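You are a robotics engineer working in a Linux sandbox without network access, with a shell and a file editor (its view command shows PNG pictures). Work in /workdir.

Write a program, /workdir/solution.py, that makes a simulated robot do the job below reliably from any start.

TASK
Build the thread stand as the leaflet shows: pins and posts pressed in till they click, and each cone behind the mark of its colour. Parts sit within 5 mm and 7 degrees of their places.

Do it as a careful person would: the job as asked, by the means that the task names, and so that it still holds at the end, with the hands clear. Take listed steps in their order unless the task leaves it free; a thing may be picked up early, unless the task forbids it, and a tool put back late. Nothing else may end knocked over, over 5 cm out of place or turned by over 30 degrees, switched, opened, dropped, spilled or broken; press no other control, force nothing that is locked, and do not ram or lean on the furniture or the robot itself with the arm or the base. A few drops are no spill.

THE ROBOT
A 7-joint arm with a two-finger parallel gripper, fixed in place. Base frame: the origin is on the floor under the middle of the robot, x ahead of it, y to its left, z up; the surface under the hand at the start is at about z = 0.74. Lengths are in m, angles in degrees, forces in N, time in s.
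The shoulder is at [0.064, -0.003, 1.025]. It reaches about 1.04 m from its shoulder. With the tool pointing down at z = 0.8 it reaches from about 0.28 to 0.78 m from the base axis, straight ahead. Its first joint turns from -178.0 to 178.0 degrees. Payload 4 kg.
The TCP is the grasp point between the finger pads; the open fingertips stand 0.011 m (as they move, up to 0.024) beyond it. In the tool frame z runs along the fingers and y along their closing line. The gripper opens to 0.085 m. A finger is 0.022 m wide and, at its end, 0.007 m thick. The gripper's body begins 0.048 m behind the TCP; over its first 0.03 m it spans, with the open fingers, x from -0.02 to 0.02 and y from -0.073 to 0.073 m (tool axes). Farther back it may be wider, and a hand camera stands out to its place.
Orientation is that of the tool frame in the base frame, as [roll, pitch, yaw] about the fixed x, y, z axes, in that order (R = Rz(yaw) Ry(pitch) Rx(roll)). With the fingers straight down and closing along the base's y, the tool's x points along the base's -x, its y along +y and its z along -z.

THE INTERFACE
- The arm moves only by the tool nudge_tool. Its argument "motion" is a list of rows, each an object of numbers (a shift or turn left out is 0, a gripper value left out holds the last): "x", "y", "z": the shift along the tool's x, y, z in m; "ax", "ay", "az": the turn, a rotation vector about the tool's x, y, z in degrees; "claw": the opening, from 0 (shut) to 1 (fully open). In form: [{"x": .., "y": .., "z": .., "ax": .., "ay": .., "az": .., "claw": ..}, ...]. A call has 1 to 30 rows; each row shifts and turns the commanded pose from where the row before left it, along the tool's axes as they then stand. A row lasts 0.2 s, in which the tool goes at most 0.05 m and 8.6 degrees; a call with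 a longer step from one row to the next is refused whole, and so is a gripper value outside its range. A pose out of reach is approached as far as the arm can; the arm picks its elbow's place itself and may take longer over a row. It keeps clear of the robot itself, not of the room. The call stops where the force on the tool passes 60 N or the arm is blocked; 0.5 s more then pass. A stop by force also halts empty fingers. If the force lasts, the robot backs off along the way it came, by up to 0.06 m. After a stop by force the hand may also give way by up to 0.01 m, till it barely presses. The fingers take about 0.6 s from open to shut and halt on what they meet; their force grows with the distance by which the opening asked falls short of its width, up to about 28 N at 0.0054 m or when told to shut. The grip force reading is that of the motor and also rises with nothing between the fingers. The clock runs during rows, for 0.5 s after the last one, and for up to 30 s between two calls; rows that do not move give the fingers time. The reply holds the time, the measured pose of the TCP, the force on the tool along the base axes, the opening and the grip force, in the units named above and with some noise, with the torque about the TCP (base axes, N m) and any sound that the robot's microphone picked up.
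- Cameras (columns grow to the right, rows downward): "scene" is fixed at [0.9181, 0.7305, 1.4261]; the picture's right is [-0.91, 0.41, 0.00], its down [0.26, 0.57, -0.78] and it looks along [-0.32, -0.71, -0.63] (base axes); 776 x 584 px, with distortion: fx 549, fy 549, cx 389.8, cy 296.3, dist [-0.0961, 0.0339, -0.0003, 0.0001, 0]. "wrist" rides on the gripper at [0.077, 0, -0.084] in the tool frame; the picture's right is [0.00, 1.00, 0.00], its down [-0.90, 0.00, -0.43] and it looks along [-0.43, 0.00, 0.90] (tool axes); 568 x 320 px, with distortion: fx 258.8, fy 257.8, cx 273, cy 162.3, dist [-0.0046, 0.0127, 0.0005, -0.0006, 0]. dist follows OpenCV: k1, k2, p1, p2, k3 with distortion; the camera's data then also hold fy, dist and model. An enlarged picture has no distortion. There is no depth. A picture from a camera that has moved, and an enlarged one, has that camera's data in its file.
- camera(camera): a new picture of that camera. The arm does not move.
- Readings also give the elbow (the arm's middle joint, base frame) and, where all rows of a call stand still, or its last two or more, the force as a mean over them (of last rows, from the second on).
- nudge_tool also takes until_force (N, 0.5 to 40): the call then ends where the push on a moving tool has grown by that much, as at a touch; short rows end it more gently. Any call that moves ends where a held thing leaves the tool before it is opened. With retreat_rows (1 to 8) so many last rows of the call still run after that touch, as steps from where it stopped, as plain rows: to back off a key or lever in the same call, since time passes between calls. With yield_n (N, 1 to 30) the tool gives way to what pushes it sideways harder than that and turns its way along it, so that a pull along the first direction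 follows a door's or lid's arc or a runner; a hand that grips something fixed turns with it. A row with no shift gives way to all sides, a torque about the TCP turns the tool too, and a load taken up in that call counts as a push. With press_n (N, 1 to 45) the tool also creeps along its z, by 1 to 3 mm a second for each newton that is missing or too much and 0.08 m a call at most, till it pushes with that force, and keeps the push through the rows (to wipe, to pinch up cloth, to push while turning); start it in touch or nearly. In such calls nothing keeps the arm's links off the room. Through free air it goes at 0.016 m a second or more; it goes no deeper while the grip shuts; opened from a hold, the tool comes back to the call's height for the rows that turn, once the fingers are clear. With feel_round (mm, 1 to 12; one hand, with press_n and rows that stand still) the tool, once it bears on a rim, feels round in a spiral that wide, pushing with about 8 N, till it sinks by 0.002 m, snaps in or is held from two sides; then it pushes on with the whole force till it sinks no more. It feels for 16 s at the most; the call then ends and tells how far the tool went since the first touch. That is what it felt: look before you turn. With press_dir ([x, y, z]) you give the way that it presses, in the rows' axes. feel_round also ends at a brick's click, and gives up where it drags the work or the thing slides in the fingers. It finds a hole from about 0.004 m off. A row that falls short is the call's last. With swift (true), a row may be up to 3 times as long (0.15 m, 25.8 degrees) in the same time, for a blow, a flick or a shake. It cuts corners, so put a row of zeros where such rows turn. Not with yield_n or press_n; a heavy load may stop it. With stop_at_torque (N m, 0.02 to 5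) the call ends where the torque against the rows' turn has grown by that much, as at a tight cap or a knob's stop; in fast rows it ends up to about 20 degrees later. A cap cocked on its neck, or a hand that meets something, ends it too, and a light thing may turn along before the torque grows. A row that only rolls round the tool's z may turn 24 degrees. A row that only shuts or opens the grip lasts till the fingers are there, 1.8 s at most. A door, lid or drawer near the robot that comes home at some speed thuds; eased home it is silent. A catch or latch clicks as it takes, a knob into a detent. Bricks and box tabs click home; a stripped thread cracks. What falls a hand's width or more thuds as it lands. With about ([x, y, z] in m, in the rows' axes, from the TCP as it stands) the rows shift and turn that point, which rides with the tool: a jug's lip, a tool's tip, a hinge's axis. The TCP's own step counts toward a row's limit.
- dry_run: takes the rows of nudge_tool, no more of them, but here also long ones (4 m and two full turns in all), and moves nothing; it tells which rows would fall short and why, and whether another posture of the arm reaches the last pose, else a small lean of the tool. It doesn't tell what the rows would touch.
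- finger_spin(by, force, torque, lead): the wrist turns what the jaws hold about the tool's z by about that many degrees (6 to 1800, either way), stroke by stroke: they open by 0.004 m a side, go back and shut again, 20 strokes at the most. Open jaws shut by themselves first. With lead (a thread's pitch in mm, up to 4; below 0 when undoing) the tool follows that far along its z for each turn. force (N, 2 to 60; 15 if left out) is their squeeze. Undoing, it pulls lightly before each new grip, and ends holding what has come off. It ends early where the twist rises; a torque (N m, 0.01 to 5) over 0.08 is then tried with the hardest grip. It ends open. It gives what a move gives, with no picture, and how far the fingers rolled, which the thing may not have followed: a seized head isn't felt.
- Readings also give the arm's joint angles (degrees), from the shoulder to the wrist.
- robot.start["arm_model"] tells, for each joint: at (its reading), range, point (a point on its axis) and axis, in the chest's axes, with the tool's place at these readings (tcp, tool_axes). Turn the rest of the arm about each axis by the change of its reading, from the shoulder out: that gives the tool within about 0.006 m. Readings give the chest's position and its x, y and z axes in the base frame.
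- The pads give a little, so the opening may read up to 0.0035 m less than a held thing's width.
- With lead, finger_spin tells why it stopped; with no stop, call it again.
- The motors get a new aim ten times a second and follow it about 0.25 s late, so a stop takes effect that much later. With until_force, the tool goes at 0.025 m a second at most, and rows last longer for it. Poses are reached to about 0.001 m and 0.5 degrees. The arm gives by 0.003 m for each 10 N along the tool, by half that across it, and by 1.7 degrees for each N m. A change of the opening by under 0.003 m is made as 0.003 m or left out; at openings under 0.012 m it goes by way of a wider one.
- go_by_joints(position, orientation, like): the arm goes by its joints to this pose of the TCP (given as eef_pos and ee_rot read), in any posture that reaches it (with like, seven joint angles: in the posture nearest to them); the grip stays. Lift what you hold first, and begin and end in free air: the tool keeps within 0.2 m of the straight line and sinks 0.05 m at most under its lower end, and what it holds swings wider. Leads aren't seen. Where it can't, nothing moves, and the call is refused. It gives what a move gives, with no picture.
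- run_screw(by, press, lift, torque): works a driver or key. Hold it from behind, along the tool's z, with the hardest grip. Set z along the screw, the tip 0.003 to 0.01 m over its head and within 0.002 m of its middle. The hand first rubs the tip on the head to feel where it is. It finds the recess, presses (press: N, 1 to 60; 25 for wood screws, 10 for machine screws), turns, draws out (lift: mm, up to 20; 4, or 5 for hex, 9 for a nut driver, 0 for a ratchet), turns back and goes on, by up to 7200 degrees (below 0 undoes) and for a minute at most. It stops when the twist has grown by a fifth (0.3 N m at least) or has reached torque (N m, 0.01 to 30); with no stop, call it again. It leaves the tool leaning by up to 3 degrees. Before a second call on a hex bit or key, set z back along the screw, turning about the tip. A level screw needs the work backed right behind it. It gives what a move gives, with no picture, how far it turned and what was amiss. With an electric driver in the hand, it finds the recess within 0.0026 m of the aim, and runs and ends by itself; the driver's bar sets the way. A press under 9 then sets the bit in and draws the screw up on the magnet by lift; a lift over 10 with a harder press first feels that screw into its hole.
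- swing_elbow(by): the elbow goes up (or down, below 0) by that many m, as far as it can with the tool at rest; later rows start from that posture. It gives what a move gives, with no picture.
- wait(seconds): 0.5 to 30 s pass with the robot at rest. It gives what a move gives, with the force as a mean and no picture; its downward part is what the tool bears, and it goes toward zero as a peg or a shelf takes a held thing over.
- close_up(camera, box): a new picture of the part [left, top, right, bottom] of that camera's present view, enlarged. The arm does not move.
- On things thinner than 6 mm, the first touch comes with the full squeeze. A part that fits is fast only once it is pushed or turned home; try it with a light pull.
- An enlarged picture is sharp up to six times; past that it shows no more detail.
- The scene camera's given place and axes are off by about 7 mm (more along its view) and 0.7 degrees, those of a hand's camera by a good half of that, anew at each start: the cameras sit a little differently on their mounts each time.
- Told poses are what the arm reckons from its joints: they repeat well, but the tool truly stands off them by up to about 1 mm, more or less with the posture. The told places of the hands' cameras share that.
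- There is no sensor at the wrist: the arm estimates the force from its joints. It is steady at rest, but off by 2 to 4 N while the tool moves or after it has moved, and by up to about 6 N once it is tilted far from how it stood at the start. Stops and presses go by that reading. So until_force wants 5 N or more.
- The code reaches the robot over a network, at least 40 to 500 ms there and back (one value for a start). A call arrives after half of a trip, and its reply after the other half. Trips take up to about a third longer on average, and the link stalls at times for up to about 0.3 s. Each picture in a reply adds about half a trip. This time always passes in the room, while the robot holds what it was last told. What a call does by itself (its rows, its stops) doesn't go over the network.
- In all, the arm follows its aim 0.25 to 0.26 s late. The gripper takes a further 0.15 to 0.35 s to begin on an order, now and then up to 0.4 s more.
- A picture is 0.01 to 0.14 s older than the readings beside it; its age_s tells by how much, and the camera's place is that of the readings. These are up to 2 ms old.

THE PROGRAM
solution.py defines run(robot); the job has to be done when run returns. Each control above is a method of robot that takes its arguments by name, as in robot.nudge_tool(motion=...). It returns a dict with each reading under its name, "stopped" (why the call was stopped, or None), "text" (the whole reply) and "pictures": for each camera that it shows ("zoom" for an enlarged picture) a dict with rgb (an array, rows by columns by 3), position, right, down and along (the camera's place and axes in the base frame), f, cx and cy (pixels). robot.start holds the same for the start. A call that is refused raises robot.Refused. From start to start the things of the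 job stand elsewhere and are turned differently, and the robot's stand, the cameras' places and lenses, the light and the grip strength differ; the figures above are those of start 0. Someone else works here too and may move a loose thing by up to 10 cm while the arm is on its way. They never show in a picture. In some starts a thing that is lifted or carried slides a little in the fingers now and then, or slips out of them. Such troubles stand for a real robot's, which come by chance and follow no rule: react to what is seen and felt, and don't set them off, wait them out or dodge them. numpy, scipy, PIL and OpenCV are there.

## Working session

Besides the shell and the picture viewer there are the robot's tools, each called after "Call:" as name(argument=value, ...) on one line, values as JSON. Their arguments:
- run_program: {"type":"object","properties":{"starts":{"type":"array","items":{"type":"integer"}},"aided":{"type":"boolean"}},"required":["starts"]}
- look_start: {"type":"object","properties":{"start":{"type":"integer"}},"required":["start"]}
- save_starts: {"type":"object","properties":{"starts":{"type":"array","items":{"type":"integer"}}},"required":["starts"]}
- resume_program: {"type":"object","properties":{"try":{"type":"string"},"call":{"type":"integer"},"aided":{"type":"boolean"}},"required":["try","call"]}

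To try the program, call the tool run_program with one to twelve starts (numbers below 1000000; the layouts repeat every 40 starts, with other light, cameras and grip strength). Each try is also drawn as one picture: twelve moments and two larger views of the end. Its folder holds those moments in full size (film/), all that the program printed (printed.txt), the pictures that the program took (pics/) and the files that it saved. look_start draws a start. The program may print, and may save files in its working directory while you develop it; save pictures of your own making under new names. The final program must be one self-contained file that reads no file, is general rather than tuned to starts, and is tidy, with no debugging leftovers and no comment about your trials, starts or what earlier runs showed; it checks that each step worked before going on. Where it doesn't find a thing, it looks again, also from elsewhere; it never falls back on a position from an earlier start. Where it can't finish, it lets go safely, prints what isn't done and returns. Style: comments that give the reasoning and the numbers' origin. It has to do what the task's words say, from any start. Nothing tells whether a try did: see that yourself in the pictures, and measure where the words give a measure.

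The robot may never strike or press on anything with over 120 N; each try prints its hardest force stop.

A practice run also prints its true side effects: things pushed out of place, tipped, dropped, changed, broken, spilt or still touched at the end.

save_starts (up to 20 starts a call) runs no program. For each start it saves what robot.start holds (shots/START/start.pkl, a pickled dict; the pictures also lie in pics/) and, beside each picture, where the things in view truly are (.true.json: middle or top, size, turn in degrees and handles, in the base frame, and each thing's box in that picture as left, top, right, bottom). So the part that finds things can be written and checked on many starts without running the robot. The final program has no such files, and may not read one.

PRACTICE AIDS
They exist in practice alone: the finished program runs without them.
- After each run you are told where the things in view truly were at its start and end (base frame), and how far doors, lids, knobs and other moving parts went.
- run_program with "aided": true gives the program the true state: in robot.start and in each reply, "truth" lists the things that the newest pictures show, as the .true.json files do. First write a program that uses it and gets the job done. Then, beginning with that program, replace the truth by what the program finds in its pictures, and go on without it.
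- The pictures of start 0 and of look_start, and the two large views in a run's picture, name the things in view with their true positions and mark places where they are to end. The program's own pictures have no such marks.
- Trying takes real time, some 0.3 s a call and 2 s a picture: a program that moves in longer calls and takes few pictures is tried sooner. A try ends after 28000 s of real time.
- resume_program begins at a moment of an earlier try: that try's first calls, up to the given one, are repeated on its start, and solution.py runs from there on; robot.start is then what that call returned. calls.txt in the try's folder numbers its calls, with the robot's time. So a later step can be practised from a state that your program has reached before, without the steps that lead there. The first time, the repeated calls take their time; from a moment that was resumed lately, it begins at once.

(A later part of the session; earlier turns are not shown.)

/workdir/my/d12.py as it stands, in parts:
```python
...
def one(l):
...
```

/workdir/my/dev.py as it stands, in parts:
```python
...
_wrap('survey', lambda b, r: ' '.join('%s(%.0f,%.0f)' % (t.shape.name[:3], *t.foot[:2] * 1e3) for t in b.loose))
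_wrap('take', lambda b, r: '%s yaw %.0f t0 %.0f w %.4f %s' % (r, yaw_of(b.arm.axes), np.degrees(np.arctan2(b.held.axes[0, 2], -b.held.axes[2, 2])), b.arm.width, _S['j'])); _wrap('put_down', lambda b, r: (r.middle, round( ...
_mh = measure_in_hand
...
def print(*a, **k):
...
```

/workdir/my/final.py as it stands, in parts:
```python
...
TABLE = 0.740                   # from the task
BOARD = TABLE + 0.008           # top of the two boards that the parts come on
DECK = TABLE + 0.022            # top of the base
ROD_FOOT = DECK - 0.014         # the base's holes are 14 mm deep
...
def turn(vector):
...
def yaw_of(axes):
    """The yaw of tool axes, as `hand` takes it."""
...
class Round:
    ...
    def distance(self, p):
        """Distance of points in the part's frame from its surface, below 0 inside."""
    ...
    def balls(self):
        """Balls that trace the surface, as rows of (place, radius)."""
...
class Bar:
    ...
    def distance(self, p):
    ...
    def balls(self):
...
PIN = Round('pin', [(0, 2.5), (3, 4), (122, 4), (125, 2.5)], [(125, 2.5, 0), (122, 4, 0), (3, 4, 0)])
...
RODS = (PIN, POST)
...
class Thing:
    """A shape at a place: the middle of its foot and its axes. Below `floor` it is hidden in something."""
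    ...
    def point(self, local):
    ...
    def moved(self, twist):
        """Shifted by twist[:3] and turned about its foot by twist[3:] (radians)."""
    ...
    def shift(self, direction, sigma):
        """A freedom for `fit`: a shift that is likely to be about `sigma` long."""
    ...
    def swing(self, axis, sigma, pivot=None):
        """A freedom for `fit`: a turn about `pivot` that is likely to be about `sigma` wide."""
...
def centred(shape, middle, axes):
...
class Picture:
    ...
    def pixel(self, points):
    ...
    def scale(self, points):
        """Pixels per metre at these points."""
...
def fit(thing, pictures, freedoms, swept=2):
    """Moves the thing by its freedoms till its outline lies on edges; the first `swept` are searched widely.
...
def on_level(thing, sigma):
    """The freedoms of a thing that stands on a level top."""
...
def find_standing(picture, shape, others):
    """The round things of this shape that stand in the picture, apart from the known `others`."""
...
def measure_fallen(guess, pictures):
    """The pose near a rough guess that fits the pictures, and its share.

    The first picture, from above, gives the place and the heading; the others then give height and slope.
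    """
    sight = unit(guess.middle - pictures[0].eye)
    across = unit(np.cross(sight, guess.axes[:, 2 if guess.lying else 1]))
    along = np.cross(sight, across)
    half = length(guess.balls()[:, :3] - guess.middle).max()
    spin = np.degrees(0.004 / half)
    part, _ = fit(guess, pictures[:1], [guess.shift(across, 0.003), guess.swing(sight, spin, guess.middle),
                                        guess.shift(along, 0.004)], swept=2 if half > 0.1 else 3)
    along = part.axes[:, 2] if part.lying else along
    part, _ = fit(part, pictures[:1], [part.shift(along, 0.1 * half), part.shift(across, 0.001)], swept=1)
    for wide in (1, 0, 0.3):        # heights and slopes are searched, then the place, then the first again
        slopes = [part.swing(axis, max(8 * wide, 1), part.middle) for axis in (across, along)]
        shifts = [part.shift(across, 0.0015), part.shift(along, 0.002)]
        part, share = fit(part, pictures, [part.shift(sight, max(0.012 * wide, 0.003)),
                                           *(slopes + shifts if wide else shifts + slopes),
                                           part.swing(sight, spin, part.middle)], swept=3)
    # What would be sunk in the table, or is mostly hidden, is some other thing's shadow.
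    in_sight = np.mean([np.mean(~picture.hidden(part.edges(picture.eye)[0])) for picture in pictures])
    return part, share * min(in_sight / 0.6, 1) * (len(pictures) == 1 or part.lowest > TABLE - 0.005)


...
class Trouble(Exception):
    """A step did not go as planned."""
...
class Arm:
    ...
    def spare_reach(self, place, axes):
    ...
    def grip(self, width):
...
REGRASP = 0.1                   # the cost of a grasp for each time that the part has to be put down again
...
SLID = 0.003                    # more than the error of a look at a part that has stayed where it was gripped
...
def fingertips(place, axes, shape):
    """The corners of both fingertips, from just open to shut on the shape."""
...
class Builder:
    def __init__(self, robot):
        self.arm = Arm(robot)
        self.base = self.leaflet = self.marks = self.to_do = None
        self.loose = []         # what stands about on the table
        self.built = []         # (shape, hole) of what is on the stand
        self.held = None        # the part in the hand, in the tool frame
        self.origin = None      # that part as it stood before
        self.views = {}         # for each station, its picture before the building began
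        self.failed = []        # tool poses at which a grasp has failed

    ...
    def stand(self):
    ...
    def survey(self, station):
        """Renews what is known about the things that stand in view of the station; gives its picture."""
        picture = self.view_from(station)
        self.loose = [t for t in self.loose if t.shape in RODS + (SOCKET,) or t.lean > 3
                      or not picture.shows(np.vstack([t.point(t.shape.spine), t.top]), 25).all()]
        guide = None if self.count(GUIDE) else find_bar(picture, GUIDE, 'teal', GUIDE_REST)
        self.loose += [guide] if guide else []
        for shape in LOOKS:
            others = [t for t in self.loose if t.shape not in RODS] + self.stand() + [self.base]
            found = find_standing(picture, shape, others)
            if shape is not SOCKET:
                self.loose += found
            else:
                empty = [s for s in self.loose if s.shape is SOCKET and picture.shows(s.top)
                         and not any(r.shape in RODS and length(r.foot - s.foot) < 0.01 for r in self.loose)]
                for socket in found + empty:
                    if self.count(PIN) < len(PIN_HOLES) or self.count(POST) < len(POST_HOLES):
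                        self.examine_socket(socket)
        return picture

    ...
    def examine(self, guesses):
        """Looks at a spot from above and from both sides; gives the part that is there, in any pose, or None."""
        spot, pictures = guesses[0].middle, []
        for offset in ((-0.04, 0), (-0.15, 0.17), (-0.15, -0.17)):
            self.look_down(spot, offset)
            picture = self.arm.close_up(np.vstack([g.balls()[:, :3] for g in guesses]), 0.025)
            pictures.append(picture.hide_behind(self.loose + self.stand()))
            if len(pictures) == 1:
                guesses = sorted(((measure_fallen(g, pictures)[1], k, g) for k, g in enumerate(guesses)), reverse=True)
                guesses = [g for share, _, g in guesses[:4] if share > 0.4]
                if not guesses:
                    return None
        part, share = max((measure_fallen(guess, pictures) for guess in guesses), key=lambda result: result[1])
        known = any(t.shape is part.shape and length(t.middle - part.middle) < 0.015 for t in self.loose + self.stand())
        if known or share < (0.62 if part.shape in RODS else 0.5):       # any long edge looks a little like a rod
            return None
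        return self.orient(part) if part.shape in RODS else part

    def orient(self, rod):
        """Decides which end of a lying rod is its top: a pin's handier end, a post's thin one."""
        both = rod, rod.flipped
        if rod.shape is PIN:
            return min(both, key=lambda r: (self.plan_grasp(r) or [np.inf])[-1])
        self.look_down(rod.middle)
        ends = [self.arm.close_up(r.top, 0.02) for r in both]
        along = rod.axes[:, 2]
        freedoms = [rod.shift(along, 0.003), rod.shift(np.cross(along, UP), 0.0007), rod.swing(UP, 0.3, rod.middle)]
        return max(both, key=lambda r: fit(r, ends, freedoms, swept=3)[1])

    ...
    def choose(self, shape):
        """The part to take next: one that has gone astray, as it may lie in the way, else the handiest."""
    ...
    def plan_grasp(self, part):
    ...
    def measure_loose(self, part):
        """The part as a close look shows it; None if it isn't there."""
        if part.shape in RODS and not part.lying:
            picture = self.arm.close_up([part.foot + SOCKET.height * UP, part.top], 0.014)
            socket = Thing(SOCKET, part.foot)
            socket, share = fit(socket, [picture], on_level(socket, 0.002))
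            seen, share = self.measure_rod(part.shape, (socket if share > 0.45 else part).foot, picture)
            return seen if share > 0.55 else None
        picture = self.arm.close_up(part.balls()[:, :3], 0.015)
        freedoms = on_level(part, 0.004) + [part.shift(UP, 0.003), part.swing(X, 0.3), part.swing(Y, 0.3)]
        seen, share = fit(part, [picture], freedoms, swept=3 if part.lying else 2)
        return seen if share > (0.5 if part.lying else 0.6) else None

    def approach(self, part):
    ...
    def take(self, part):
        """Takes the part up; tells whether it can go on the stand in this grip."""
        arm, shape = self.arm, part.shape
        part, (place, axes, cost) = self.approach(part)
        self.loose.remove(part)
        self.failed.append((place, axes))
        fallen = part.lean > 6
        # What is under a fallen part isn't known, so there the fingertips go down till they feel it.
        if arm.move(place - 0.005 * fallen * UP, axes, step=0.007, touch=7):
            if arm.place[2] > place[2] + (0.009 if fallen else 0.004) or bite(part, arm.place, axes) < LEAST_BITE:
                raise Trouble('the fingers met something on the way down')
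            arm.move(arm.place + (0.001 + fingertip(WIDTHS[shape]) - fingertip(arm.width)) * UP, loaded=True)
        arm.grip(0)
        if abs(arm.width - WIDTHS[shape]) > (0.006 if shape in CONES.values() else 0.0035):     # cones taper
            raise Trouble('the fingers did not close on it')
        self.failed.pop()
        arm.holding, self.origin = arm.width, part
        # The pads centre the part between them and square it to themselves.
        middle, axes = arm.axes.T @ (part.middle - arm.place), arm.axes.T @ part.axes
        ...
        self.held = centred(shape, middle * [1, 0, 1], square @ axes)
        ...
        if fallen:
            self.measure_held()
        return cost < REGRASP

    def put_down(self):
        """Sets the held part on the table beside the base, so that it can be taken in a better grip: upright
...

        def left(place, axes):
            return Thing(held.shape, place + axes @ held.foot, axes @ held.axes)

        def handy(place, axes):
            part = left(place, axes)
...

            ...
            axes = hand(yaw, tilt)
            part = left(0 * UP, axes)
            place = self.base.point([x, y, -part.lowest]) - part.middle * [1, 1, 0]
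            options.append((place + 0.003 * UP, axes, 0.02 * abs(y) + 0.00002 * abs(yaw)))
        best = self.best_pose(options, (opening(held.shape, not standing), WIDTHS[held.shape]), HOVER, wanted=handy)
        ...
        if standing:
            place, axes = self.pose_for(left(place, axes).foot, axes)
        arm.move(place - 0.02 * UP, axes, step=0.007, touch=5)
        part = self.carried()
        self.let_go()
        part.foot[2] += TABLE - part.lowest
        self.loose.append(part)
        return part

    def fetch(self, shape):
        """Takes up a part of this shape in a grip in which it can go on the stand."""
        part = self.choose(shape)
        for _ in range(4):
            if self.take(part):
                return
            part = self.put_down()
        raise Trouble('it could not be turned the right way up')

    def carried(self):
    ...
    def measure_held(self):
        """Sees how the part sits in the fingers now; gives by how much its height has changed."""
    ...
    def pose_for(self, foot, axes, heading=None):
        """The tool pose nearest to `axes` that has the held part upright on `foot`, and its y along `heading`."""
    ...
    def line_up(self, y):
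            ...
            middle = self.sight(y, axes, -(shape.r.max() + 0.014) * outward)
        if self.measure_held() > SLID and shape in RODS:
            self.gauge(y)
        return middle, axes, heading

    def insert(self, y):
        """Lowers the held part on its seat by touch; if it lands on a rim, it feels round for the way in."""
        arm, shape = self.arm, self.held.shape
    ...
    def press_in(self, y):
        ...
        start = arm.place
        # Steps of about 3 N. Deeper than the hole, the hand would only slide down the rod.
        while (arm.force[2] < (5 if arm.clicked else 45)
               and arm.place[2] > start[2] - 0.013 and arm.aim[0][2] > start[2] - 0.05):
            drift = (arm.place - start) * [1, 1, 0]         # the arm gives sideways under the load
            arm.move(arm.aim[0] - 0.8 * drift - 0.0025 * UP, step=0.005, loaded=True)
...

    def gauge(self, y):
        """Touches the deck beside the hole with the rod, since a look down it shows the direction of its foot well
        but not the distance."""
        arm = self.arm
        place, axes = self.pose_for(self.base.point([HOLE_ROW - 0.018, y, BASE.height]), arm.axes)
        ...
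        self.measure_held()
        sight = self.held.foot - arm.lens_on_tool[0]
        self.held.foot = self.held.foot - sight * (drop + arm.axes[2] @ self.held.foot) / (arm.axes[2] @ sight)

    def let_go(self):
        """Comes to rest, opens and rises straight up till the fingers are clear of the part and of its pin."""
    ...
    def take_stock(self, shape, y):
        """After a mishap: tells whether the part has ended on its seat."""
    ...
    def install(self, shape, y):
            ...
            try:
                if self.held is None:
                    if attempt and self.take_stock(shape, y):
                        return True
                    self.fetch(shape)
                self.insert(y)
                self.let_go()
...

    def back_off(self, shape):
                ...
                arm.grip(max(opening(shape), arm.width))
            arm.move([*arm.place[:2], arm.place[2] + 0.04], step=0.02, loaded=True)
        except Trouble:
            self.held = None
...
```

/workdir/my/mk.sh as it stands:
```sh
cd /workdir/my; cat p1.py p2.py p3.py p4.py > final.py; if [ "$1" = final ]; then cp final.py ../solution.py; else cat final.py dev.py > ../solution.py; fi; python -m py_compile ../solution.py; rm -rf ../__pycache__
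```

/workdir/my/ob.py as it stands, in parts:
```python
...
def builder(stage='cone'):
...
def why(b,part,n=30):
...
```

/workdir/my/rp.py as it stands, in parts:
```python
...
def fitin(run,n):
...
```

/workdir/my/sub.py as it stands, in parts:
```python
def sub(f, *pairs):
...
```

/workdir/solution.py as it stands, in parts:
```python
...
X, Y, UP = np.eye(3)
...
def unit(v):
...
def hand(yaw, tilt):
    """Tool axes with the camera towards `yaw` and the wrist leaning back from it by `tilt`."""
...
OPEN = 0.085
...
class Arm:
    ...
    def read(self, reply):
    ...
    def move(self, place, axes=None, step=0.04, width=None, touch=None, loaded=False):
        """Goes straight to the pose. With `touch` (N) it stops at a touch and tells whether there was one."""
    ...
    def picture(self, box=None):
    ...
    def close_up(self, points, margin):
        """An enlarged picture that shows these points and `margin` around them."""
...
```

View /workdir/my/a.png

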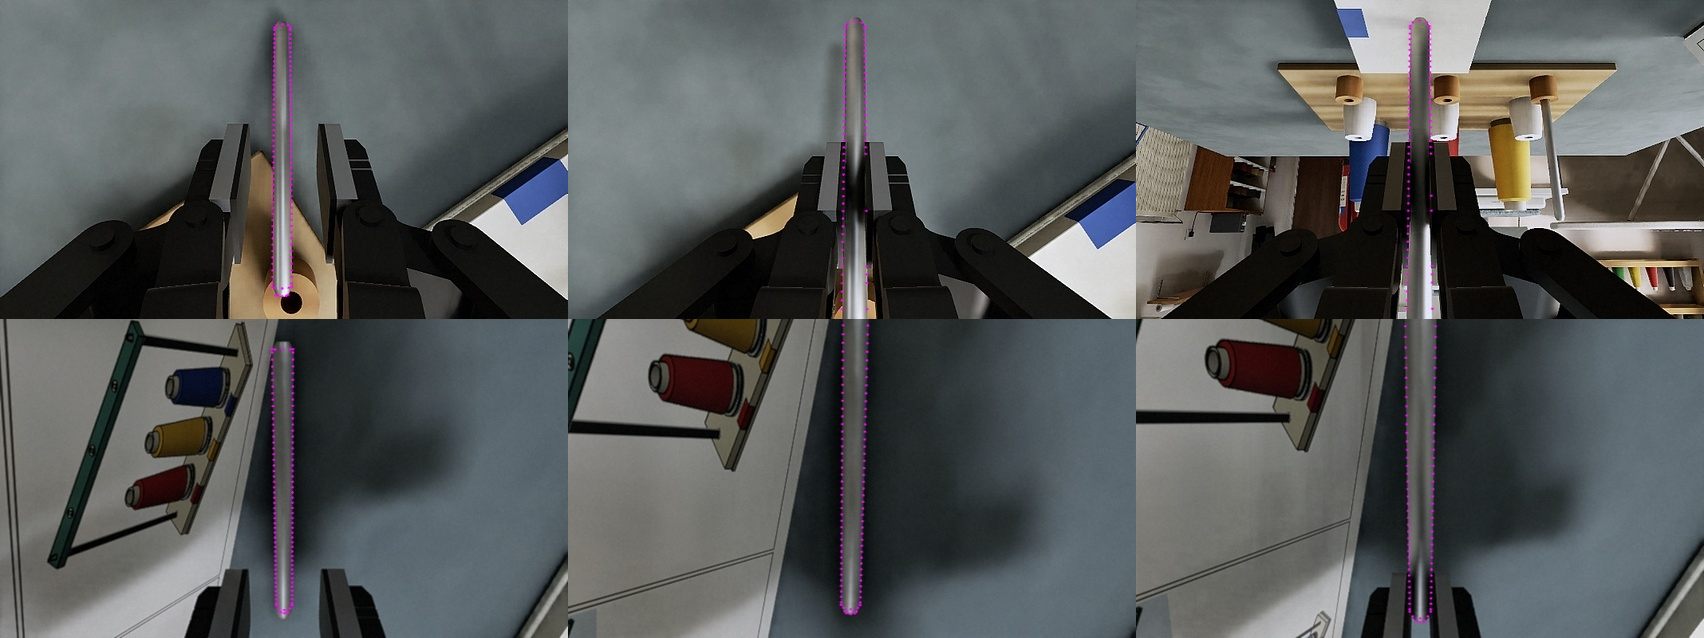

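```bash
cd /workdir/my; cat > d14.py <<'EOF'
from rp import *
import sys
ims=[]
for a in sys.argv[1:]:
    r,n=a.split(':'); t,p,fr,sw,truth=fitin(r,int(n)); s,q=fit(t,[p],fr,sw)
    row=[]
    for e in (s.foot,s.top):
        u=p.pixel(e); k=p.scale(e)*0.012
        M=np.array([[150/k,0,150-u[0]*150/k],[0,150/k,150-u[1]*150/k]])
        im=cv2.warpAffine(p.rgb,M,(300,300),flags=cv2.INTER_CUBIC); im=np.clip(im*200/np.percentile(im,99.5),0,255)
        row.append(im)
    ims.append(np.vstack(row)); print(a,q,p.scale(s.foot),p.scale(s.top))
cv2.imwrite('a.png',np.hstack(ims)[:,:,::-1])
EOF
python d14.py 030_start2:148 030_start2:195 030_start2:252 030_start2:147 030_start3:58 030_start3:57
```

```text
030_start2:148 0.8165137614678899 2640.949483946079 1963.8031180434025
030_start2:195 0.8990825688073395 2570.462482092719 1893.7582082658382
030_start2:252 0.6666666666666666 1991.851442786195 2272.656848323589
030_start2:147 0.5353535353535354 2074.416342899364 2591.852675119184
030_start3:58 0.7297297297297297 1936.365203012808 2433.6922040503887
030_start3:57 0.7027027027027027 1936.2513727393841 2433.257209266421[ WARN:0@1.407] global loadsave.cpp:1063 imwrite_ Unsupported depth image for selected encoder is fallbacked to CV_8U.
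```

View /workdir/my/a.png

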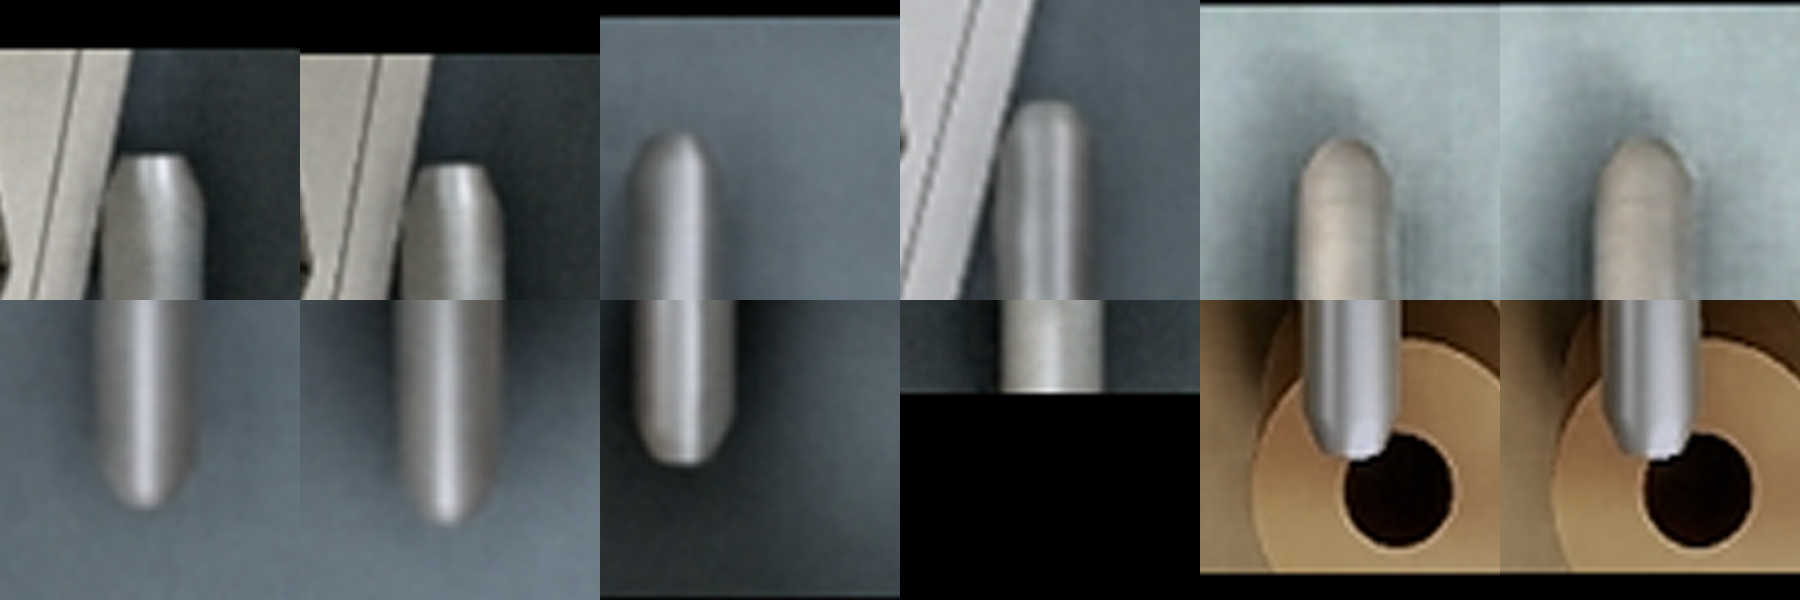

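```bash
cd /workdir/my; sh mk.sh final; cat >> ../solution.py <<'EOF'

def run(robot):
    robot.start.setdefault('arm_model', None)
    import pickle
    class A(Arm):
        def __init__(s, robot):
            s.robot = robot; s.holding = s.clicked = False; s.mount, s.white = np.zeros(6), np.ones(3)
            s.read(robot.wait(seconds=0.5)); s.aim = s.place, s.axes; s.lens = s.picture()
            s.lens_on_tool = s.axes.T @ (s.lens.eye - s.place), s.axes.T @ s.lens.axes
    arm = A(robot)
    mid = np.array([0.583, -0.0065, 0.744]); d = unit(np.array([-0.0404, 0.049, 0]))
    arm.move(arm.place + 0.03 * UP, width=OPEN)
    ims = []
    for off in (0.0, 0.05, -0.05):
        row = []
        for s in (1, -1):
            end = mid + s * 0.0605 * d; axes = hand(-50, 25)
            arm.move(end + s * off * d + 0.16 * UP - axes @ arm.lens_on_tool[0], axes)
            row.append(arm.close_up(end, 0.005).rgb)
        ims.append(np.hstack(row))
    cv2.imwrite('ends.png', np.vstack(ims)[:, :, ::-1].astype(np.uint8))
EOF
```

```text
(no output)
```

Call:
resume_program(try="030_start2", call=450)

```text
start 2: the program ran to its end; ended at 924 s after 15 calls; force stops 0; side effects: none; picture: runs/031_start2/film.png
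truly, at the start (base frame, m): thread stand base middle [0.75, -0.01, 0.751], turned 90.0 degrees; felted saucer middle [0.75, -0.225, 0.753], turned 90.0 degrees; cone holder middle [0.75, 0.247, 0.768], turned 90.0 degrees; red overlocker cone middle [0.66, 0.327, 0.803], turned 90.0 degrees; felted saucer middle [0.66, -0.225, 0.753], turned 90.0 degrees; cone holder middle [0.66, 0.247, 0.768], turned 90.0 degrees; yellow overlocker cone middle [0.57, 0.327, 0.803], turned 90.0 degrees; felted saucer middle [0.57, -0.225, 0.753], turned 90.0 degrees; cone holder middle [0.57, 0.247, 0.768], turned 90.0 degrees; blue overlocker cone middle [0.75, 0.327, 0.803], turned 90.0 degrees; thread guide middle [0.66, -0.365, 0.761], turned 180.0 degrees; spool pin middle [0.75, 0.187, 0.81], turned 90.0 degrees; spool pin middle [0.66, 0.187, 0.81], turned 90.0 degrees; spool pin middle [0.57, 0.187, 0.81], turned 90.0 degrees; tall post middle [0.69, -0.305, 0.864], turned 90.0 degrees; tall post middle [0.59, -0.305, 0.864], turned 90.0 degrees
truly, at the end (base frame, m): thread stand base middle [0.689, -0.01, 0.751], turned 90.0 degrees; felted saucer middle [0.75, -0.225, 0.753], turned 90.0 degrees; cone holder middle [0.75, 0.247, 0.768], turned 90.0 degrees; red overlocker cone middle [0.66, 0.327, 0.803], turned 90.0 degrees; felted saucer middle [0.66, -0.225, 0.753], turned 90.0 degrees; cone holder middle [0.66, 0.247, 0.768], turned 90.0 degrees; yellow overlocker cone middle [0.57, 0.327, 0.803], turned 90.0 degrees; felted saucer middle [0.57, -0.225, 0.753], turned 90.0 degrees; cone holder middle [0.57, 0.247, 0.768], turned 90.0 degrees; blue overlocker cone middle [0.75, 0.327, 0.803], turned 90.0 degrees; thread guide middle [0.66, -0.365, 0.761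], turned 180.0 degrees; spool pin middle [0.719, 0.078, 0.766], turned -23.0 degrees; spool pin middle [0.685, 0.068, 0.811], turned 75.0 degrees; spool pin middle [0.571, 0.049, 0.744], turned 45.0 degrees; tall post middle [0.69, -0.305, 0.864], turned 90.0 degrees; tall post middle [0.59, -0.305, 0.864], turned 90.0 degrees
```

View /workdir/runs/031_start2/ends.png

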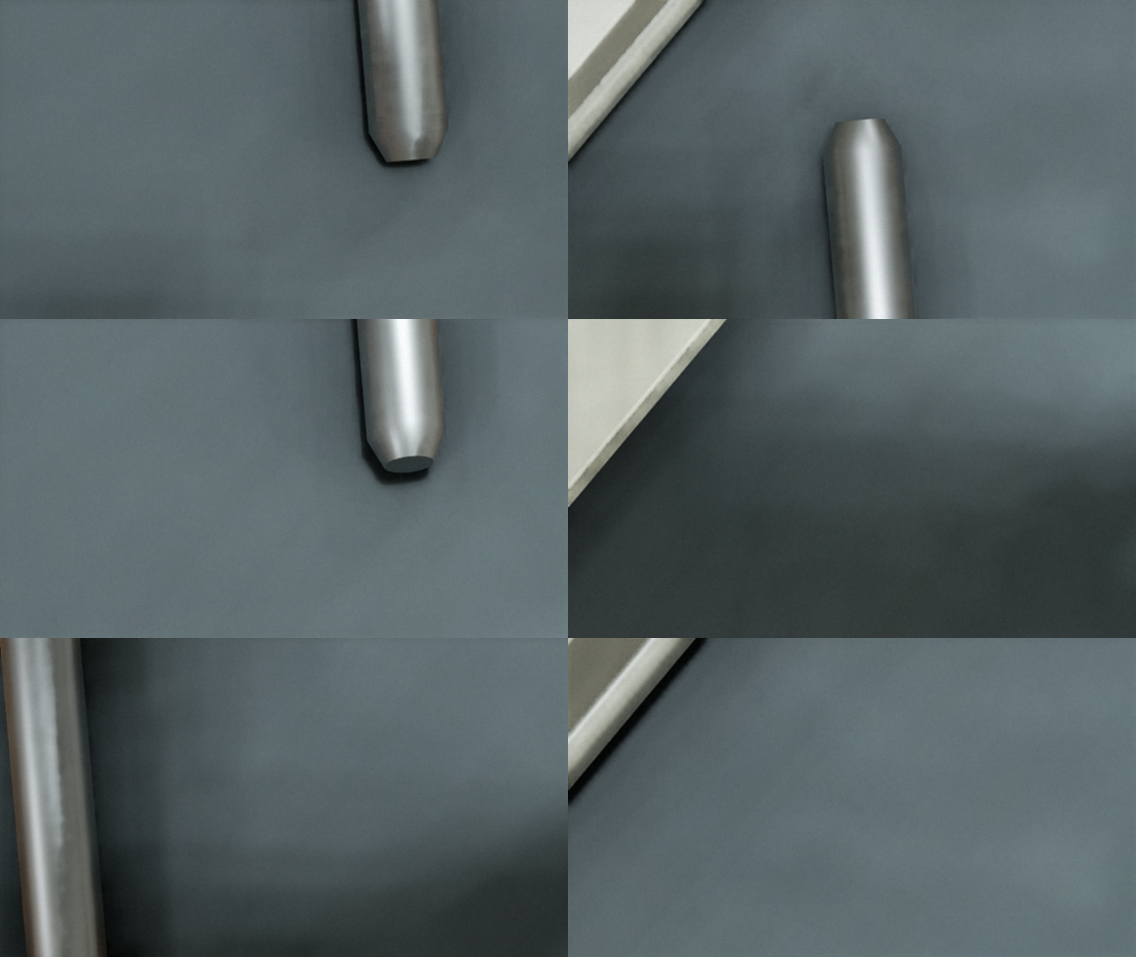

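```bash
cd /workdir/my; cat ob.py; grep -a 'calibrate\|survey' /workdir/runs/030_start5/log.txt | cut -c1-330 | (head -1; tail -1); grep -a -B6 'c230 take' /workdir/runs/030_start5/log.txt | cut -c1-170;  grep -ah ' calibrate ' /workdir/runs/02[24]*/log.txt | sed 's/.*}, array//' | cut -c1-30 | sort | uniq -c
```

```text
# an offline Builder
from rp import *
class R:
    Refused=RuntimeError
    start=pickle.load(open(sorted(glob.glob('/workdir/shots/*/start.pkl'))[0],'rb'))
    def camera(s,camera): return {'pictures':{'wrist':s.start['pictures']['wrist']}}
def builder(stage='cone'):
    b=Builder(R()); b.base=Thing(BASE,[.688,-.01,TABLE]); b.leaflet=Thing(Easel(),[.494,0,TABLE]); b.marks={-.078:'red',0.:'yellow',.078:'blue'}
    b.to_do=b.steps()
    while stage not in b.to_do[0][0].name: b.built.append(b.to_do.pop(0))
    b.loose=[Thing(SOCKET,[x,.187,BOARD]) for x in (.57,.66,.75)]+[Thing(SOCKET,[x,-.305,BOARD]) for x in (.59,.69)]
    left=[s for s,_ in b.to_do]
    b.loose+=[Thing(POST,[x,-.305,BOARD]) for x in (.59,.69)[:left.count(POST)]]+[Thing(GUIDE,[.66,-.365,GUIDE_REST],turn(90*UP))]
    b.loose+=[Thing(PIN,[x,.187,BOARD]) for x in (.75,.66,.57)[:left.count(PIN)]]+[Thing(SAUCER,[x,-.225,BOARD]) for x in (.75,.66,.57)[:left.count(SAUCER)]]
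    b.loose+=[Thing(HOLDER,[x,.247,BOARD]) for x in (.75,.66,.57)[:left.count(HOLDER)]]+[Thing(CONES[c],[x,.327,BOARD]) for c,x in (('red',.66),('yellow',.57),('blue',.75)) if CONES[c] in left]
    return b
def why(b,part,n=30):
    W=opening(part.shape,part.lying),WIDTHS[part.shape]; balls=np.vstack([hand_balls(w) for w in W])
    things=[t for t in b.loose+b.stand()+[b.base,b.leaflet] if t is not part]
    for place,axes,cost in sorted(b.grasps(part),key=lambda g:g[2])[:n]:
        g=b.gaps([(place+z*UP,axes) for z in np.linspace(0,HOVER,6)],balls,part); k=g.argmin()
        print('c %.3f yaw %4.0f lean %2.0f'%(cost,yaw_of(axes),np.degrees(np.arccos(min(1,-axes[2,2])))),'spare %.3f'%b.arm.spare_reach(place+.08*UP,axes),b.arm.joints_allow(place,axes),'%.1f'%(g[k]*1e3),(things[k].shape.name,things[k].foot[:2].round(2)) if k<len(things) else 'table')
if __name__=='__main__':
    G,P,tr=exin('022_start200',104); t,q=max((measure_fallen(g,P) for g in G),key=lambda r:r[1]); print(t.foot,t.top)
    b=builder(); b.loose=[x for x in b.loose if x.shape not in CONES.values()]+[t]; why(b,t)
   31 c15  f3 calibrate base q 0.82 [ 0.7498 -0.0094  0.74  ] d [-0.3 -2.7  0. ] lean 0.0 err [-0.2  0.6  0. ] tilt 0
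  399 c216 survey (0.55, 0.28) soc(690,-305) pos(689,-305) soc(590,-305) pos(590,-305) gui(660,-365) hol(439,69) sau(571,-225) sau(661,-225) sau(751,-225) red(659,328) ye
  417 c222  e125 examine pin True 0.73 0.81 3 [0.7103 0.1362 0.7689] lean 93 err [-0.7  0.2 -0.1] tilt 93
  417 c222 look_for pin [0.7103 0.1362 0.7689] cpu 25.1
  426 c224  f126 measure_loose pin q 0.75 [0.673  0.0861 0.7659] d [-0.3  0.1 -0.3] lean 87.4 err [-0.9  0.3 -0.3] tilt 93
  428 c226  f127 measure_loose pin q 0.73 [0.6727 0.0859 0.7658] d [-0.3 -0.1 -0.1] lean 87.5 err [-1.2  0.1 -0.4] tilt 93
  437 c230  h128 held pin q 0.72 [ 0.4 -0.3  0.2] twist 0.1  err [-0.3  0.5  0.9] tilt 93
  437 c230 take False yaw 54 t0 90 w 0.0072 [7.1, 65.9, -20.2, 40.9, 17.4, 73.2, 33.5] cpu 1.3
      4    26 c15  f3 calibrate base q
      4    27 c15  f3 calibrate base q
      4    28 c15  f3 calibrate base q
      2    29 c15  f3 calibrate base q
      2    30 c15  f3 calibrate base q
      1    31 c15  f3 calibrate base q
      5    32 c15  f3 calibrate base q
      2    33 c15  f3 calibrate base q
      1 ([0.4791, 0.    , 0.74  ])) cp
      1 ([0.4808, 0.    , 0.74  ])) cp
      1 ([0.4848, 0.    , 0.74  ])) cp
      1 ([0.4853, 0.    , 0.74  ])) cp
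      1 ([0.4856, 0.    , 0.74  ])) cp
      1 ([0.4857, 0.    , 0.74  ])) cp
      1 ([0.4861, 0.    , 0.74  ])) cp
      1 ([0.4862, 0.    , 0.74  ])) cp
      1 ([0.487, 0.   , 0.74 ])) cpu 2
      1 ([0.4871, 0.    , 0.74  ])) cp
      1 ([0.4875, 0.    , 0.74  ])) cp
      1 ([0.4881, 0.    , 0.74  ])) cp
      2 ([0.4889, 0.    , 0.74  ])) cp
      1 ([0.4906, 0.    , 0.74  ])) cp
      1 ([0.4908, 0.    , 0.74  ])) cp
      1 ([0.4914, 0.    , 0.74  ])) cp
      1 ([0.4919, 0.    , 0.74  ])) cp
      1 ([0.492, 0.   , 0.74 ])) cpu 3
      1 ([0.4922, 0.    , 0.74  ])) cp
      1 ([0.4942, 0.    , 0.74  ])) cp
      1 ([0.4944, 0.    , 0.74  ])) cp
      1 ([0.4972, 0.    , 0.74  ])) cp
      1 ([0.4974, 0.    , 0.74  ])) cp
```

```bash
cd /workdir/my; sh mk.sh; cat > d15.py <<'EOF'
from ob import *
import sys,time
b=builder('pin'); b.built=[(PIN,.078),(PIN,0.)]; b.loose=[t for t in b.loose if t.shape is not PIN]; b.leaflet.foot[0]=0.492
for x in (.578,.598,.778):
  for a in range(0,180,15):
    out=[]
    for s in (0,180):
        part=centred(PIN,np.array([x,-.01,TABLE+.004]),turn((a+s)*UP)@turn(90*Y)); b.loose.append(part)
        g=b.plan_grasp(part); b.loose.pop()
        out.append('%.3f'%g[2] if g else '  -  ')
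    print(x,a,out)
part=centred(PIN,np.array([.59,-.01,TABLE+.004]),turn(90*UP)@turn(90*Y)); b.loose.append(part); why(b,part,14)
EOF
python d15.py
```

```text
0.578 0 ['0.245', '0.234']
0.578 15 ['0.240', '0.235']
0.578 30 ['0.236', '0.034']
0.578 45 ['0.039', '0.022']
0.578 60 ['0.025', '0.017']
0.578 75 ['0.018', '0.017']
0.578 90 ['0.018', '0.023']
0.578 105 ['0.017', '0.018']
0.578 120 ['0.017', '0.019']
0.578 135 ['0.022', '0.023']
0.578 150 ['0.034', '0.029']
0.578 165 ['0.235', '0.240']
0.598 0 ['0.250', '0.239']
0.598 15 ['0.247', '0.032']
0.598 30 ['0.240', '0.026']
0.598 45 ['0.236', '0.022']
0.598 60 ['0.236', '0.017']
0.598 75 ['0.023', '0.017']
0.598 90 ['0.019', '0.024']
0.598 105 ['0.017', '0.025']
0.598 120 ['0.017', '0.024']
0.598 135 ['0.022', '0.034']
0.598 150 ['0.026', '0.236']
0.598 165 ['0.032', '0.247']
0.778 0 ['0.244', '0.235']
0.778 15 ['0.242', '0.236']
0.778 30 ['0.243', '0.029']
0.778 45 ['0.243', '0.026']
0.778 60 ['0.243', '0.022']
0.778 75 ['0.242', '0.025']
0.778 90 ['  -  ', '  -  ']
0.778 105 ['0.022', '0.242']
0.778 120 ['0.033', '0.243']
0.778 135 ['0.237', '0.243']
0.778 150 ['0.236', '0.242']
0.778 165 ['0.236', '0.242']
c 0.018 yaw  -90 lean 45 spare 0.159 True 2.9 table
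c 0.020 yaw  -90 lean 45 spare 0.152 True 2.9 table
c 0.020 yaw  -90 lean 53 spare 0.149 True 2.8 table
c 0.022 yaw  -90 lean 45 spare 0.166 True 2.9 table
c 0.022 yaw  -90 lean 53 spare 0.141 True 2.8 table
c 0.024 yaw  -90 lean 45 spare 0.146 True 2.9 table
c 0.024 yaw  -90 lean 37 spare 0.168 True 2.8 table
c 0.024 yaw  -90 lean 53 spare 0.156 True 2.8 table
c 0.026 yaw  -90 lean 45 spare 0.140 True 2.9 table
c 0.026 yaw  -90 lean 37 spare 0.163 True 2.8 table
c 0.026 yaw  -90 lean 53 spare 0.134 True 2.8 table
c 0.027 yaw   90 lean 45 spare 0.159 True 2.9 table
c 0.028 yaw  -90 lean 37 spare 0.174 True 2.8 table
c 0.028 yaw  -90 lean 53 spare 0.128 True 2.8 table
```

```bash
cd /workdir/runs; grep -a 'examine p[io]' 0[123]*/log.txt | python -c "
import sys,re,numpy as np
T=[];F=[]
for l in sys.stdin:
    m=re.search(r'examine (\w+) (\w+) ([\d\. ]+?) (\d) \[.*err \[(.*)\]',l)
    if not m: continue
    q=max(map(float,m[3].split())); e=np.linalg.norm(list(map(float,m[5].split())))
    if m[4]=='3': (T if e<12 else F).append((q,l[:3],m[1]))
print('true',sorted(T)); print('false',sorted(F)[-14:],len(F))
"; cd /workdir/my; cat d9.py | head -30
```

```text
true [(0.37, '021', 'post'), (0.37, '021', 'post'), (0.38, '021', 'post'), (0.39, '021', 'post'), (0.39, '021', 'post'), (0.4, '021', 'post'), (0.4, '021', 'post'), (0.4, '021', 'post'), (0.41, '021', 'post'), (0.44, '021', 'post'), (0.44, '021', 'post'), (0.44, '021', 'post'), (0.44, '021', 'post'), (0.44, '021', 'post'), (0.45, '021', 'post'), (0.45, '021', 'post'), (0.45, '021', 'post'), (0.45, '021', 'post'), (0.45, '021', 'post'), (0.45, '021', 'post'), (0.46, '021', 'post'), (0.46, '021', 'post'), (0.46, '021', 'post'), (0.47, '021', 'post'), (0.47, '021', 'post'), (0.48, '021', 'pin'), (0.48, '021', 'post'), (0.52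, '021', 'post'), (0.57, '021', 'pin'), (0.58, '030', 'pin'), (0.6, '030', 'pin'), (0.61, '030', 'pin'), (0.62, '030', 'pin'), (0.63, '030', 'pin'), (0.65, '030', 'pin'), (0.65, '030', 'pin'), (0.66, '030', 'pin'), (0.66, '030', 'pin'), (0.67, '030', 'pin'), (0.67, '030', 'pin'), (0.67, '030', 'pin'), (0.68, '030', 'pin'), (0.68, '030', 'pin'), (0.68, '030', 'pin'), (0.69, '030', 'pin'), (0.69, '030', 'pin'), (0.71, '030', 'pin'), (0.81, '030', 'pin')]
false [(0.36, '021', 'post'), (0.36, '021', 'post'), (0.37, '021', 'post'), (0.37, '021', 'post'), (0.38, '021', 'post'), (0.38, '021', 'post'), (0.39, '021', 'post'), (0.39, '030', 'pin'), (0.4, '021', 'post'), (0.41, '021', 'pin'), (0.42, '021', 'post'), (0.45, '030', 'pin'), (0.49, '030', 'pin'), (0.62, '030', 'pin')] 67
from rp import *
import final_old as O, sys, time
from multiprocessing import Pool
from collections import defaultdict
def one(a):
    run,n=a; name,foot,axes,floor,fr,sw,pics,truth,who=pickle.load(open(f'/workdir/runs/{run}/f/{n}.pkl','rb'))
    if name=='hole' or who=='calibrate': return None
    t,p,fr,sw,_=fitin(run,n); t0=time.process_time(); a,qa=O.fit(t,[p],fr,sw); t1=time.process_time(); b,qb=fit(t,[p],fr,sw)
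    return run,n,who,name.split()[-1],qa,qb,length(a.top-b.top)*1e3,t1-t0,time.process_time()-t1
J=[(os.path.basename(d),int(os.path.basename(f)[:-4])) for r in sys.argv[1:] for d in sorted(glob.glob(f'/workdir/runs/{r}*')) for f in glob.glob(d+'/f/[0-9]*.pkl')]
R=[r for r in Pool().map(one,J) if r]; pickle.dump(R,open('R9.pkl','wb')); D=defaultdict(list)
for r in R: D[r[2:4]].append(r[4:])
for k,v in sorted(D.items()):
    v=np.array(v); print(*k,len(v),'old',np.percentile(v[:,0],[0,10,50]).round(2),'new',np.percentile(v[:,1],[0,10,50,100]).round(2),'moved>1mm',((v[:,2]>1)&(v[:,1]>.45)).sum(),'t %.2f %.2f'%tuple(v[:,3:].mean(0)))
```

```bash
cd /workdir/runs; grep -a 'examine p[io].* 0\.\(4[6-9]\|5.\|6[012]\) .*3 \[' 030*/log.txt | cut -c1-170
```

```text
030_start2/log.txt:  213 c125  e63 examine pin True 0.67 0.62 3 [0.509  0.0089 0.7459] lean 92 err [ 1.  -1.1  1.9] tilt 90
030_start2/log.txt:  252 c143  e74 examine pin False 0.58 0.58 3 [0.509  0.0103 0.7467] lean 91 err [1.  0.3 2.7] tilt 90
030_start2/log.txt:  411 c219  e116 examine pin False 0.60 0.60 3 [0.508  0.0116 0.7447] lean 89 err [-0.   1.6  0.7] tilt 90
030_start2/log.txt:  458 c239  e128 examine pin False 0.58 0.61 3 [0.5083 0.0101 0.7446] lean 89 err [0.3 0.1 0.6] tilt 90
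030_start2/log.txt:  578 c293  e159 examine pin False 0.58 0.62 3 [0.505  0.0236 0.7448] lean 88 err [-3.  13.6  0.8] tilt 90
030_start2/log.txt:  607 c306  e170 examine pin False 0.61 0.62 3 [0.5058 0.0209 0.745 ] lean 88 err [-2.2 10.9  1. ] tilt 90
030_start2/log.txt:  621 c312  e171 examine pin False 0.49 0.00 3 [ 0.4958 -0.0117  0.7505] lean 89 err [-12.2 -21.7   6.5] tilt 90
030_start2/log.txt:  774 c385  e219 examine pin True 0.63 0.60 3 [0.5086 0.0099 0.7459] lean 90 err [ 0.6 -0.1  1.9] tilt 90
```

```bash
cd /workdir/my; cp p?.py bak3/; cat > ed12.py <<'EOF'
from sub import *
sub('p4.py',
('''        self.origin = None      # that part as it stood before
''', '''        self.origin = None      # that part as it stood before
        self.ready = False      # whether it can go on the stand in this grip
'''),
('''            found = find_standing(picture, shape, others)
''', '''            found = [t for t in find_standing(picture, shape, others) if self.leaflet.distance(t.top) > 0]   # not a drawing
'''),
('''        if known or share < (0.62 if part.shape in RODS else 0.5):       # any long edge looks a little like a rod
''', '''        if known or share < 0.5:
'''),
('''        """Decides which end of a lying rod is its top: a pin's handier end, a post's thin one."""
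        both = rod, rod.flipped
''', '''        """Rests a lying rod on the top that it is about at, since it is too thin for an error in height, and
        decides which end is its top: a post's thin one or, as a pin's look alike, the handier one."""
        over_base = (self.base.distance(rod.balls()[:, :3]) < 0.008).all()
        error = min(rod.lowest - np.array([TABLE, BOARD] + [DECK] * int(over_base)), key=abs)
        rod = rod.moved(rod.shift(UP, -error if abs(error) < 0.006 else 0))
        both = rod, rod.flipped
'''),
('''        freedoms = on_level(part, 0.004) + [part.shift(UP, 0.003), part.swing(X, 0.3), part.swing(Y, 0.3)]
        seen, share = fit(part, [picture], freedoms, swept=3 if part.lying else 2)
        return seen if share > (0.5 if part.lying else 0.6) else None
''', '''        height = part.shift(UP, 0.0003 if part.shape in RODS else 0.003)        # a rod's width doesn't tell it
        freedoms = on_level(part, 0.004) + [height, part.swing(X, 0.3), part.swing(Y, 0.3)]
        seen, share = fit(part, [picture], freedoms, swept=3 if part.lying else 2)
        return seen if share > (0.4 if part.lying else 0.6) else None       # what lies is in the hand's shadow
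'''),
('''        """Takes the part up; tells whether it can go on the stand in this grip."""
''', '''        """Takes the part up and notes how it sits in the hand."""
'''),
('''        arm.holding, self.origin = arm.width, part
''', '''        arm.holding, self.origin, self.ready = arm.width, part, cost < REGRASP
'''),
('''            self.measure_held()
        return cost < REGRASP
''', '''            self.measure_held()
'''),
('''        def left(place, axes):
            return Thing(held.shape, place + axes @ held.foot, axes @ held.axes)
''', '''        def left(place, axes):
            part = Thing(held.shape, place + axes @ held.foot, axes @ held.axes)
            return part.moved(part.shift(UP, TABLE - part.lowest))
'''),
('''            part = left(0 * UP, axes)
            place = self.base.point([x, y, -part.lowest]) - part.middle * [1, 1, 0]
''', '''            part = Thing(held.shape, axes @ held.foot, axes @ held.axes)
            lowest = min(part.lowest, fingertips(0 * UP, axes, held.shape)[:, 2].min())
            place = self.base.point([x, y, -lowest]) - part.middle * [1, 1, 0]
'''),
('''            place, axes = self.pose_for(left(place, axes).foot, axes)
''', '''            place, axes = self.pose_for(place + axes @ self.held.foot, axes)
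'''),
('''        part = self.carried()
        self.let_go()
        part.foot[2] += TABLE - part.lowest
''', '''        held = self.held
        part = left(arm.place, arm.axes)
        self.let_go()
'''),
('''        """Takes up a part of this shape in a grip in which it can go on the stand."""
        part = self.choose(shape)
        for _ in range(4):
            if self.take(part):
                return
            part = self.put_down()
        raise''', '''        """Gets a part of this shape into a grip in which it can go on the stand."""
        for _ in range(5):
            if self.held and self.ready:
                return
            self.take(self.put_down() if self.held else self.choose(shape))
        raise'''),
('''        if self.measure_held() > SLID and shape in RODS:
''', '''        slid = self.measure_held() > SLID
        if shape in RODS and (slid or self.origin.lying):
'''),
('''        # Steps of about 3 N. Deeper than the hole, the hand would only slide down the rod.
        while (arm.force[2] < (5 if arm.clicked else 45)
               and arm.place[2] > start[2] - 0.013 and arm.aim[0][2] > start[2] - 0.05):
''', '''        # Steps of about 3 N. Past the hole's bottom, the hand only slides down the rod.
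        while (arm.force[2] < (5 if arm.clicked else 45)
               and self.carried().foot[2] > ROD_FOOT - 0.004 and arm.aim[0][2] > start[2] - 0.05):
'''),
('''            self.gauge(y)
            raise Trouble('it does not click')
''', '''            self.gauge(y)
            if self.origin.lying:       # only its foot catches, and it may have been picked up the wrong way round
                self.held, self.ready = self.held.flipped, False
            raise Trouble('it does not click')
'''),
('''        """Touches the deck beside the hole with the rod, since a look down it shows the direction of its foot well
        but not the distance."""
''', '''        """Touches the deck beside the hole with the rod, to feel what a look shows worst: seen along the rod,
        how far off its foot is, and seen from the side, how far it has slid."""
'''),
('''        sight = self.held.foot - arm.lens_on_tool[0]
        self.held.foot = self.held.foot - sight * (drop + arm.axes[2] @ self.held.foot) / (arm.axes[2] @ sight)
''', '''        sight, axis = unit(self.held.foot - arm.lens_on_tool[0]), self.held.axes[:, 2]
        way = sight if abs(sight @ axis) > 0.9 else axis
        self.held.foot = self.held.foot - way * (drop + arm.axes[2] @ self.held.foot) / (arm.axes[2] @ way)
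'''),
('''                if self.held is None:
                    if attempt and self.take_stock(shape, y):
                        return True
                    self.fetch(shape)
''', '''                if attempt and self.held is None and self.take_stock(shape, y):
                    return True
                self.fetch(shape)
'''),
('''            arm.move([*arm.place[:2], arm.place[2] + 0.04], step=0.02, loaded=True)
''', '''            if arm.spare_reach(arm.place + 0.04 * UP, arm.axes) > 0.015:
                arm.move(arm.place + 0.04 * UP, step=0.02, loaded=True)
'''))
sub('p2.py', ("[guess.shift(across, 0.003), guess.swing(sight, spin, guess.middle),", "[guess.shift(across, 0.0045), guess.swing(sight, spin, guess.middle),"))
sub('dev.py', ("% (r, yaw_of(b.arm.axes), np.degrees", "% (b.ready, yaw_of(b.arm.axes), np.degrees"))
EOF
cp final.py final_old.py; python ed12.py; sh mk.sh; python smoke.py; cat d12.py
```

```text
Stopped, because the base was not found. Not in place: everything.
from rp import *
from multiprocessing import Pool
import sys
L=pickle.load(open('exl.pkl','rb'))+[('022_start200',n,'yellow cone',True,([.615,.203,.771],94)) for n in (103,104,113)]
if sys.argv[1:]: L=[l for l in L if l[2].split()[-1] in sys.argv[1:]]
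def one(l):
    G,P,tr=exin(l[0],l[1]); R=sorted((measure_fallen(g,P) for g in G),key=lambda r:-r[1]); t,q=R[0]
    q2=next((r[1] for r in R if r[0].axes[:,2]@t.axes[:,2]<.9),0)
    return (l[2],l[3],'%s:%d %.2f'%(l[0][-3:],l[1],q)+('(%.2f) e%.0f,%.0f,%.0f l%.0f/%d'%(q2,*(t.middle-l[4][0])*1e3,t.lean,l[4][1]) if l[3] else ' z%.0f'%((t.lowest-TABLE)*1e3)))
R=sorted(Pool().map(one,L))
for k,g in itertools.groupby(R,lambda r:r[:2]): print(*k,'; '.join(r[2] for r in g))
```

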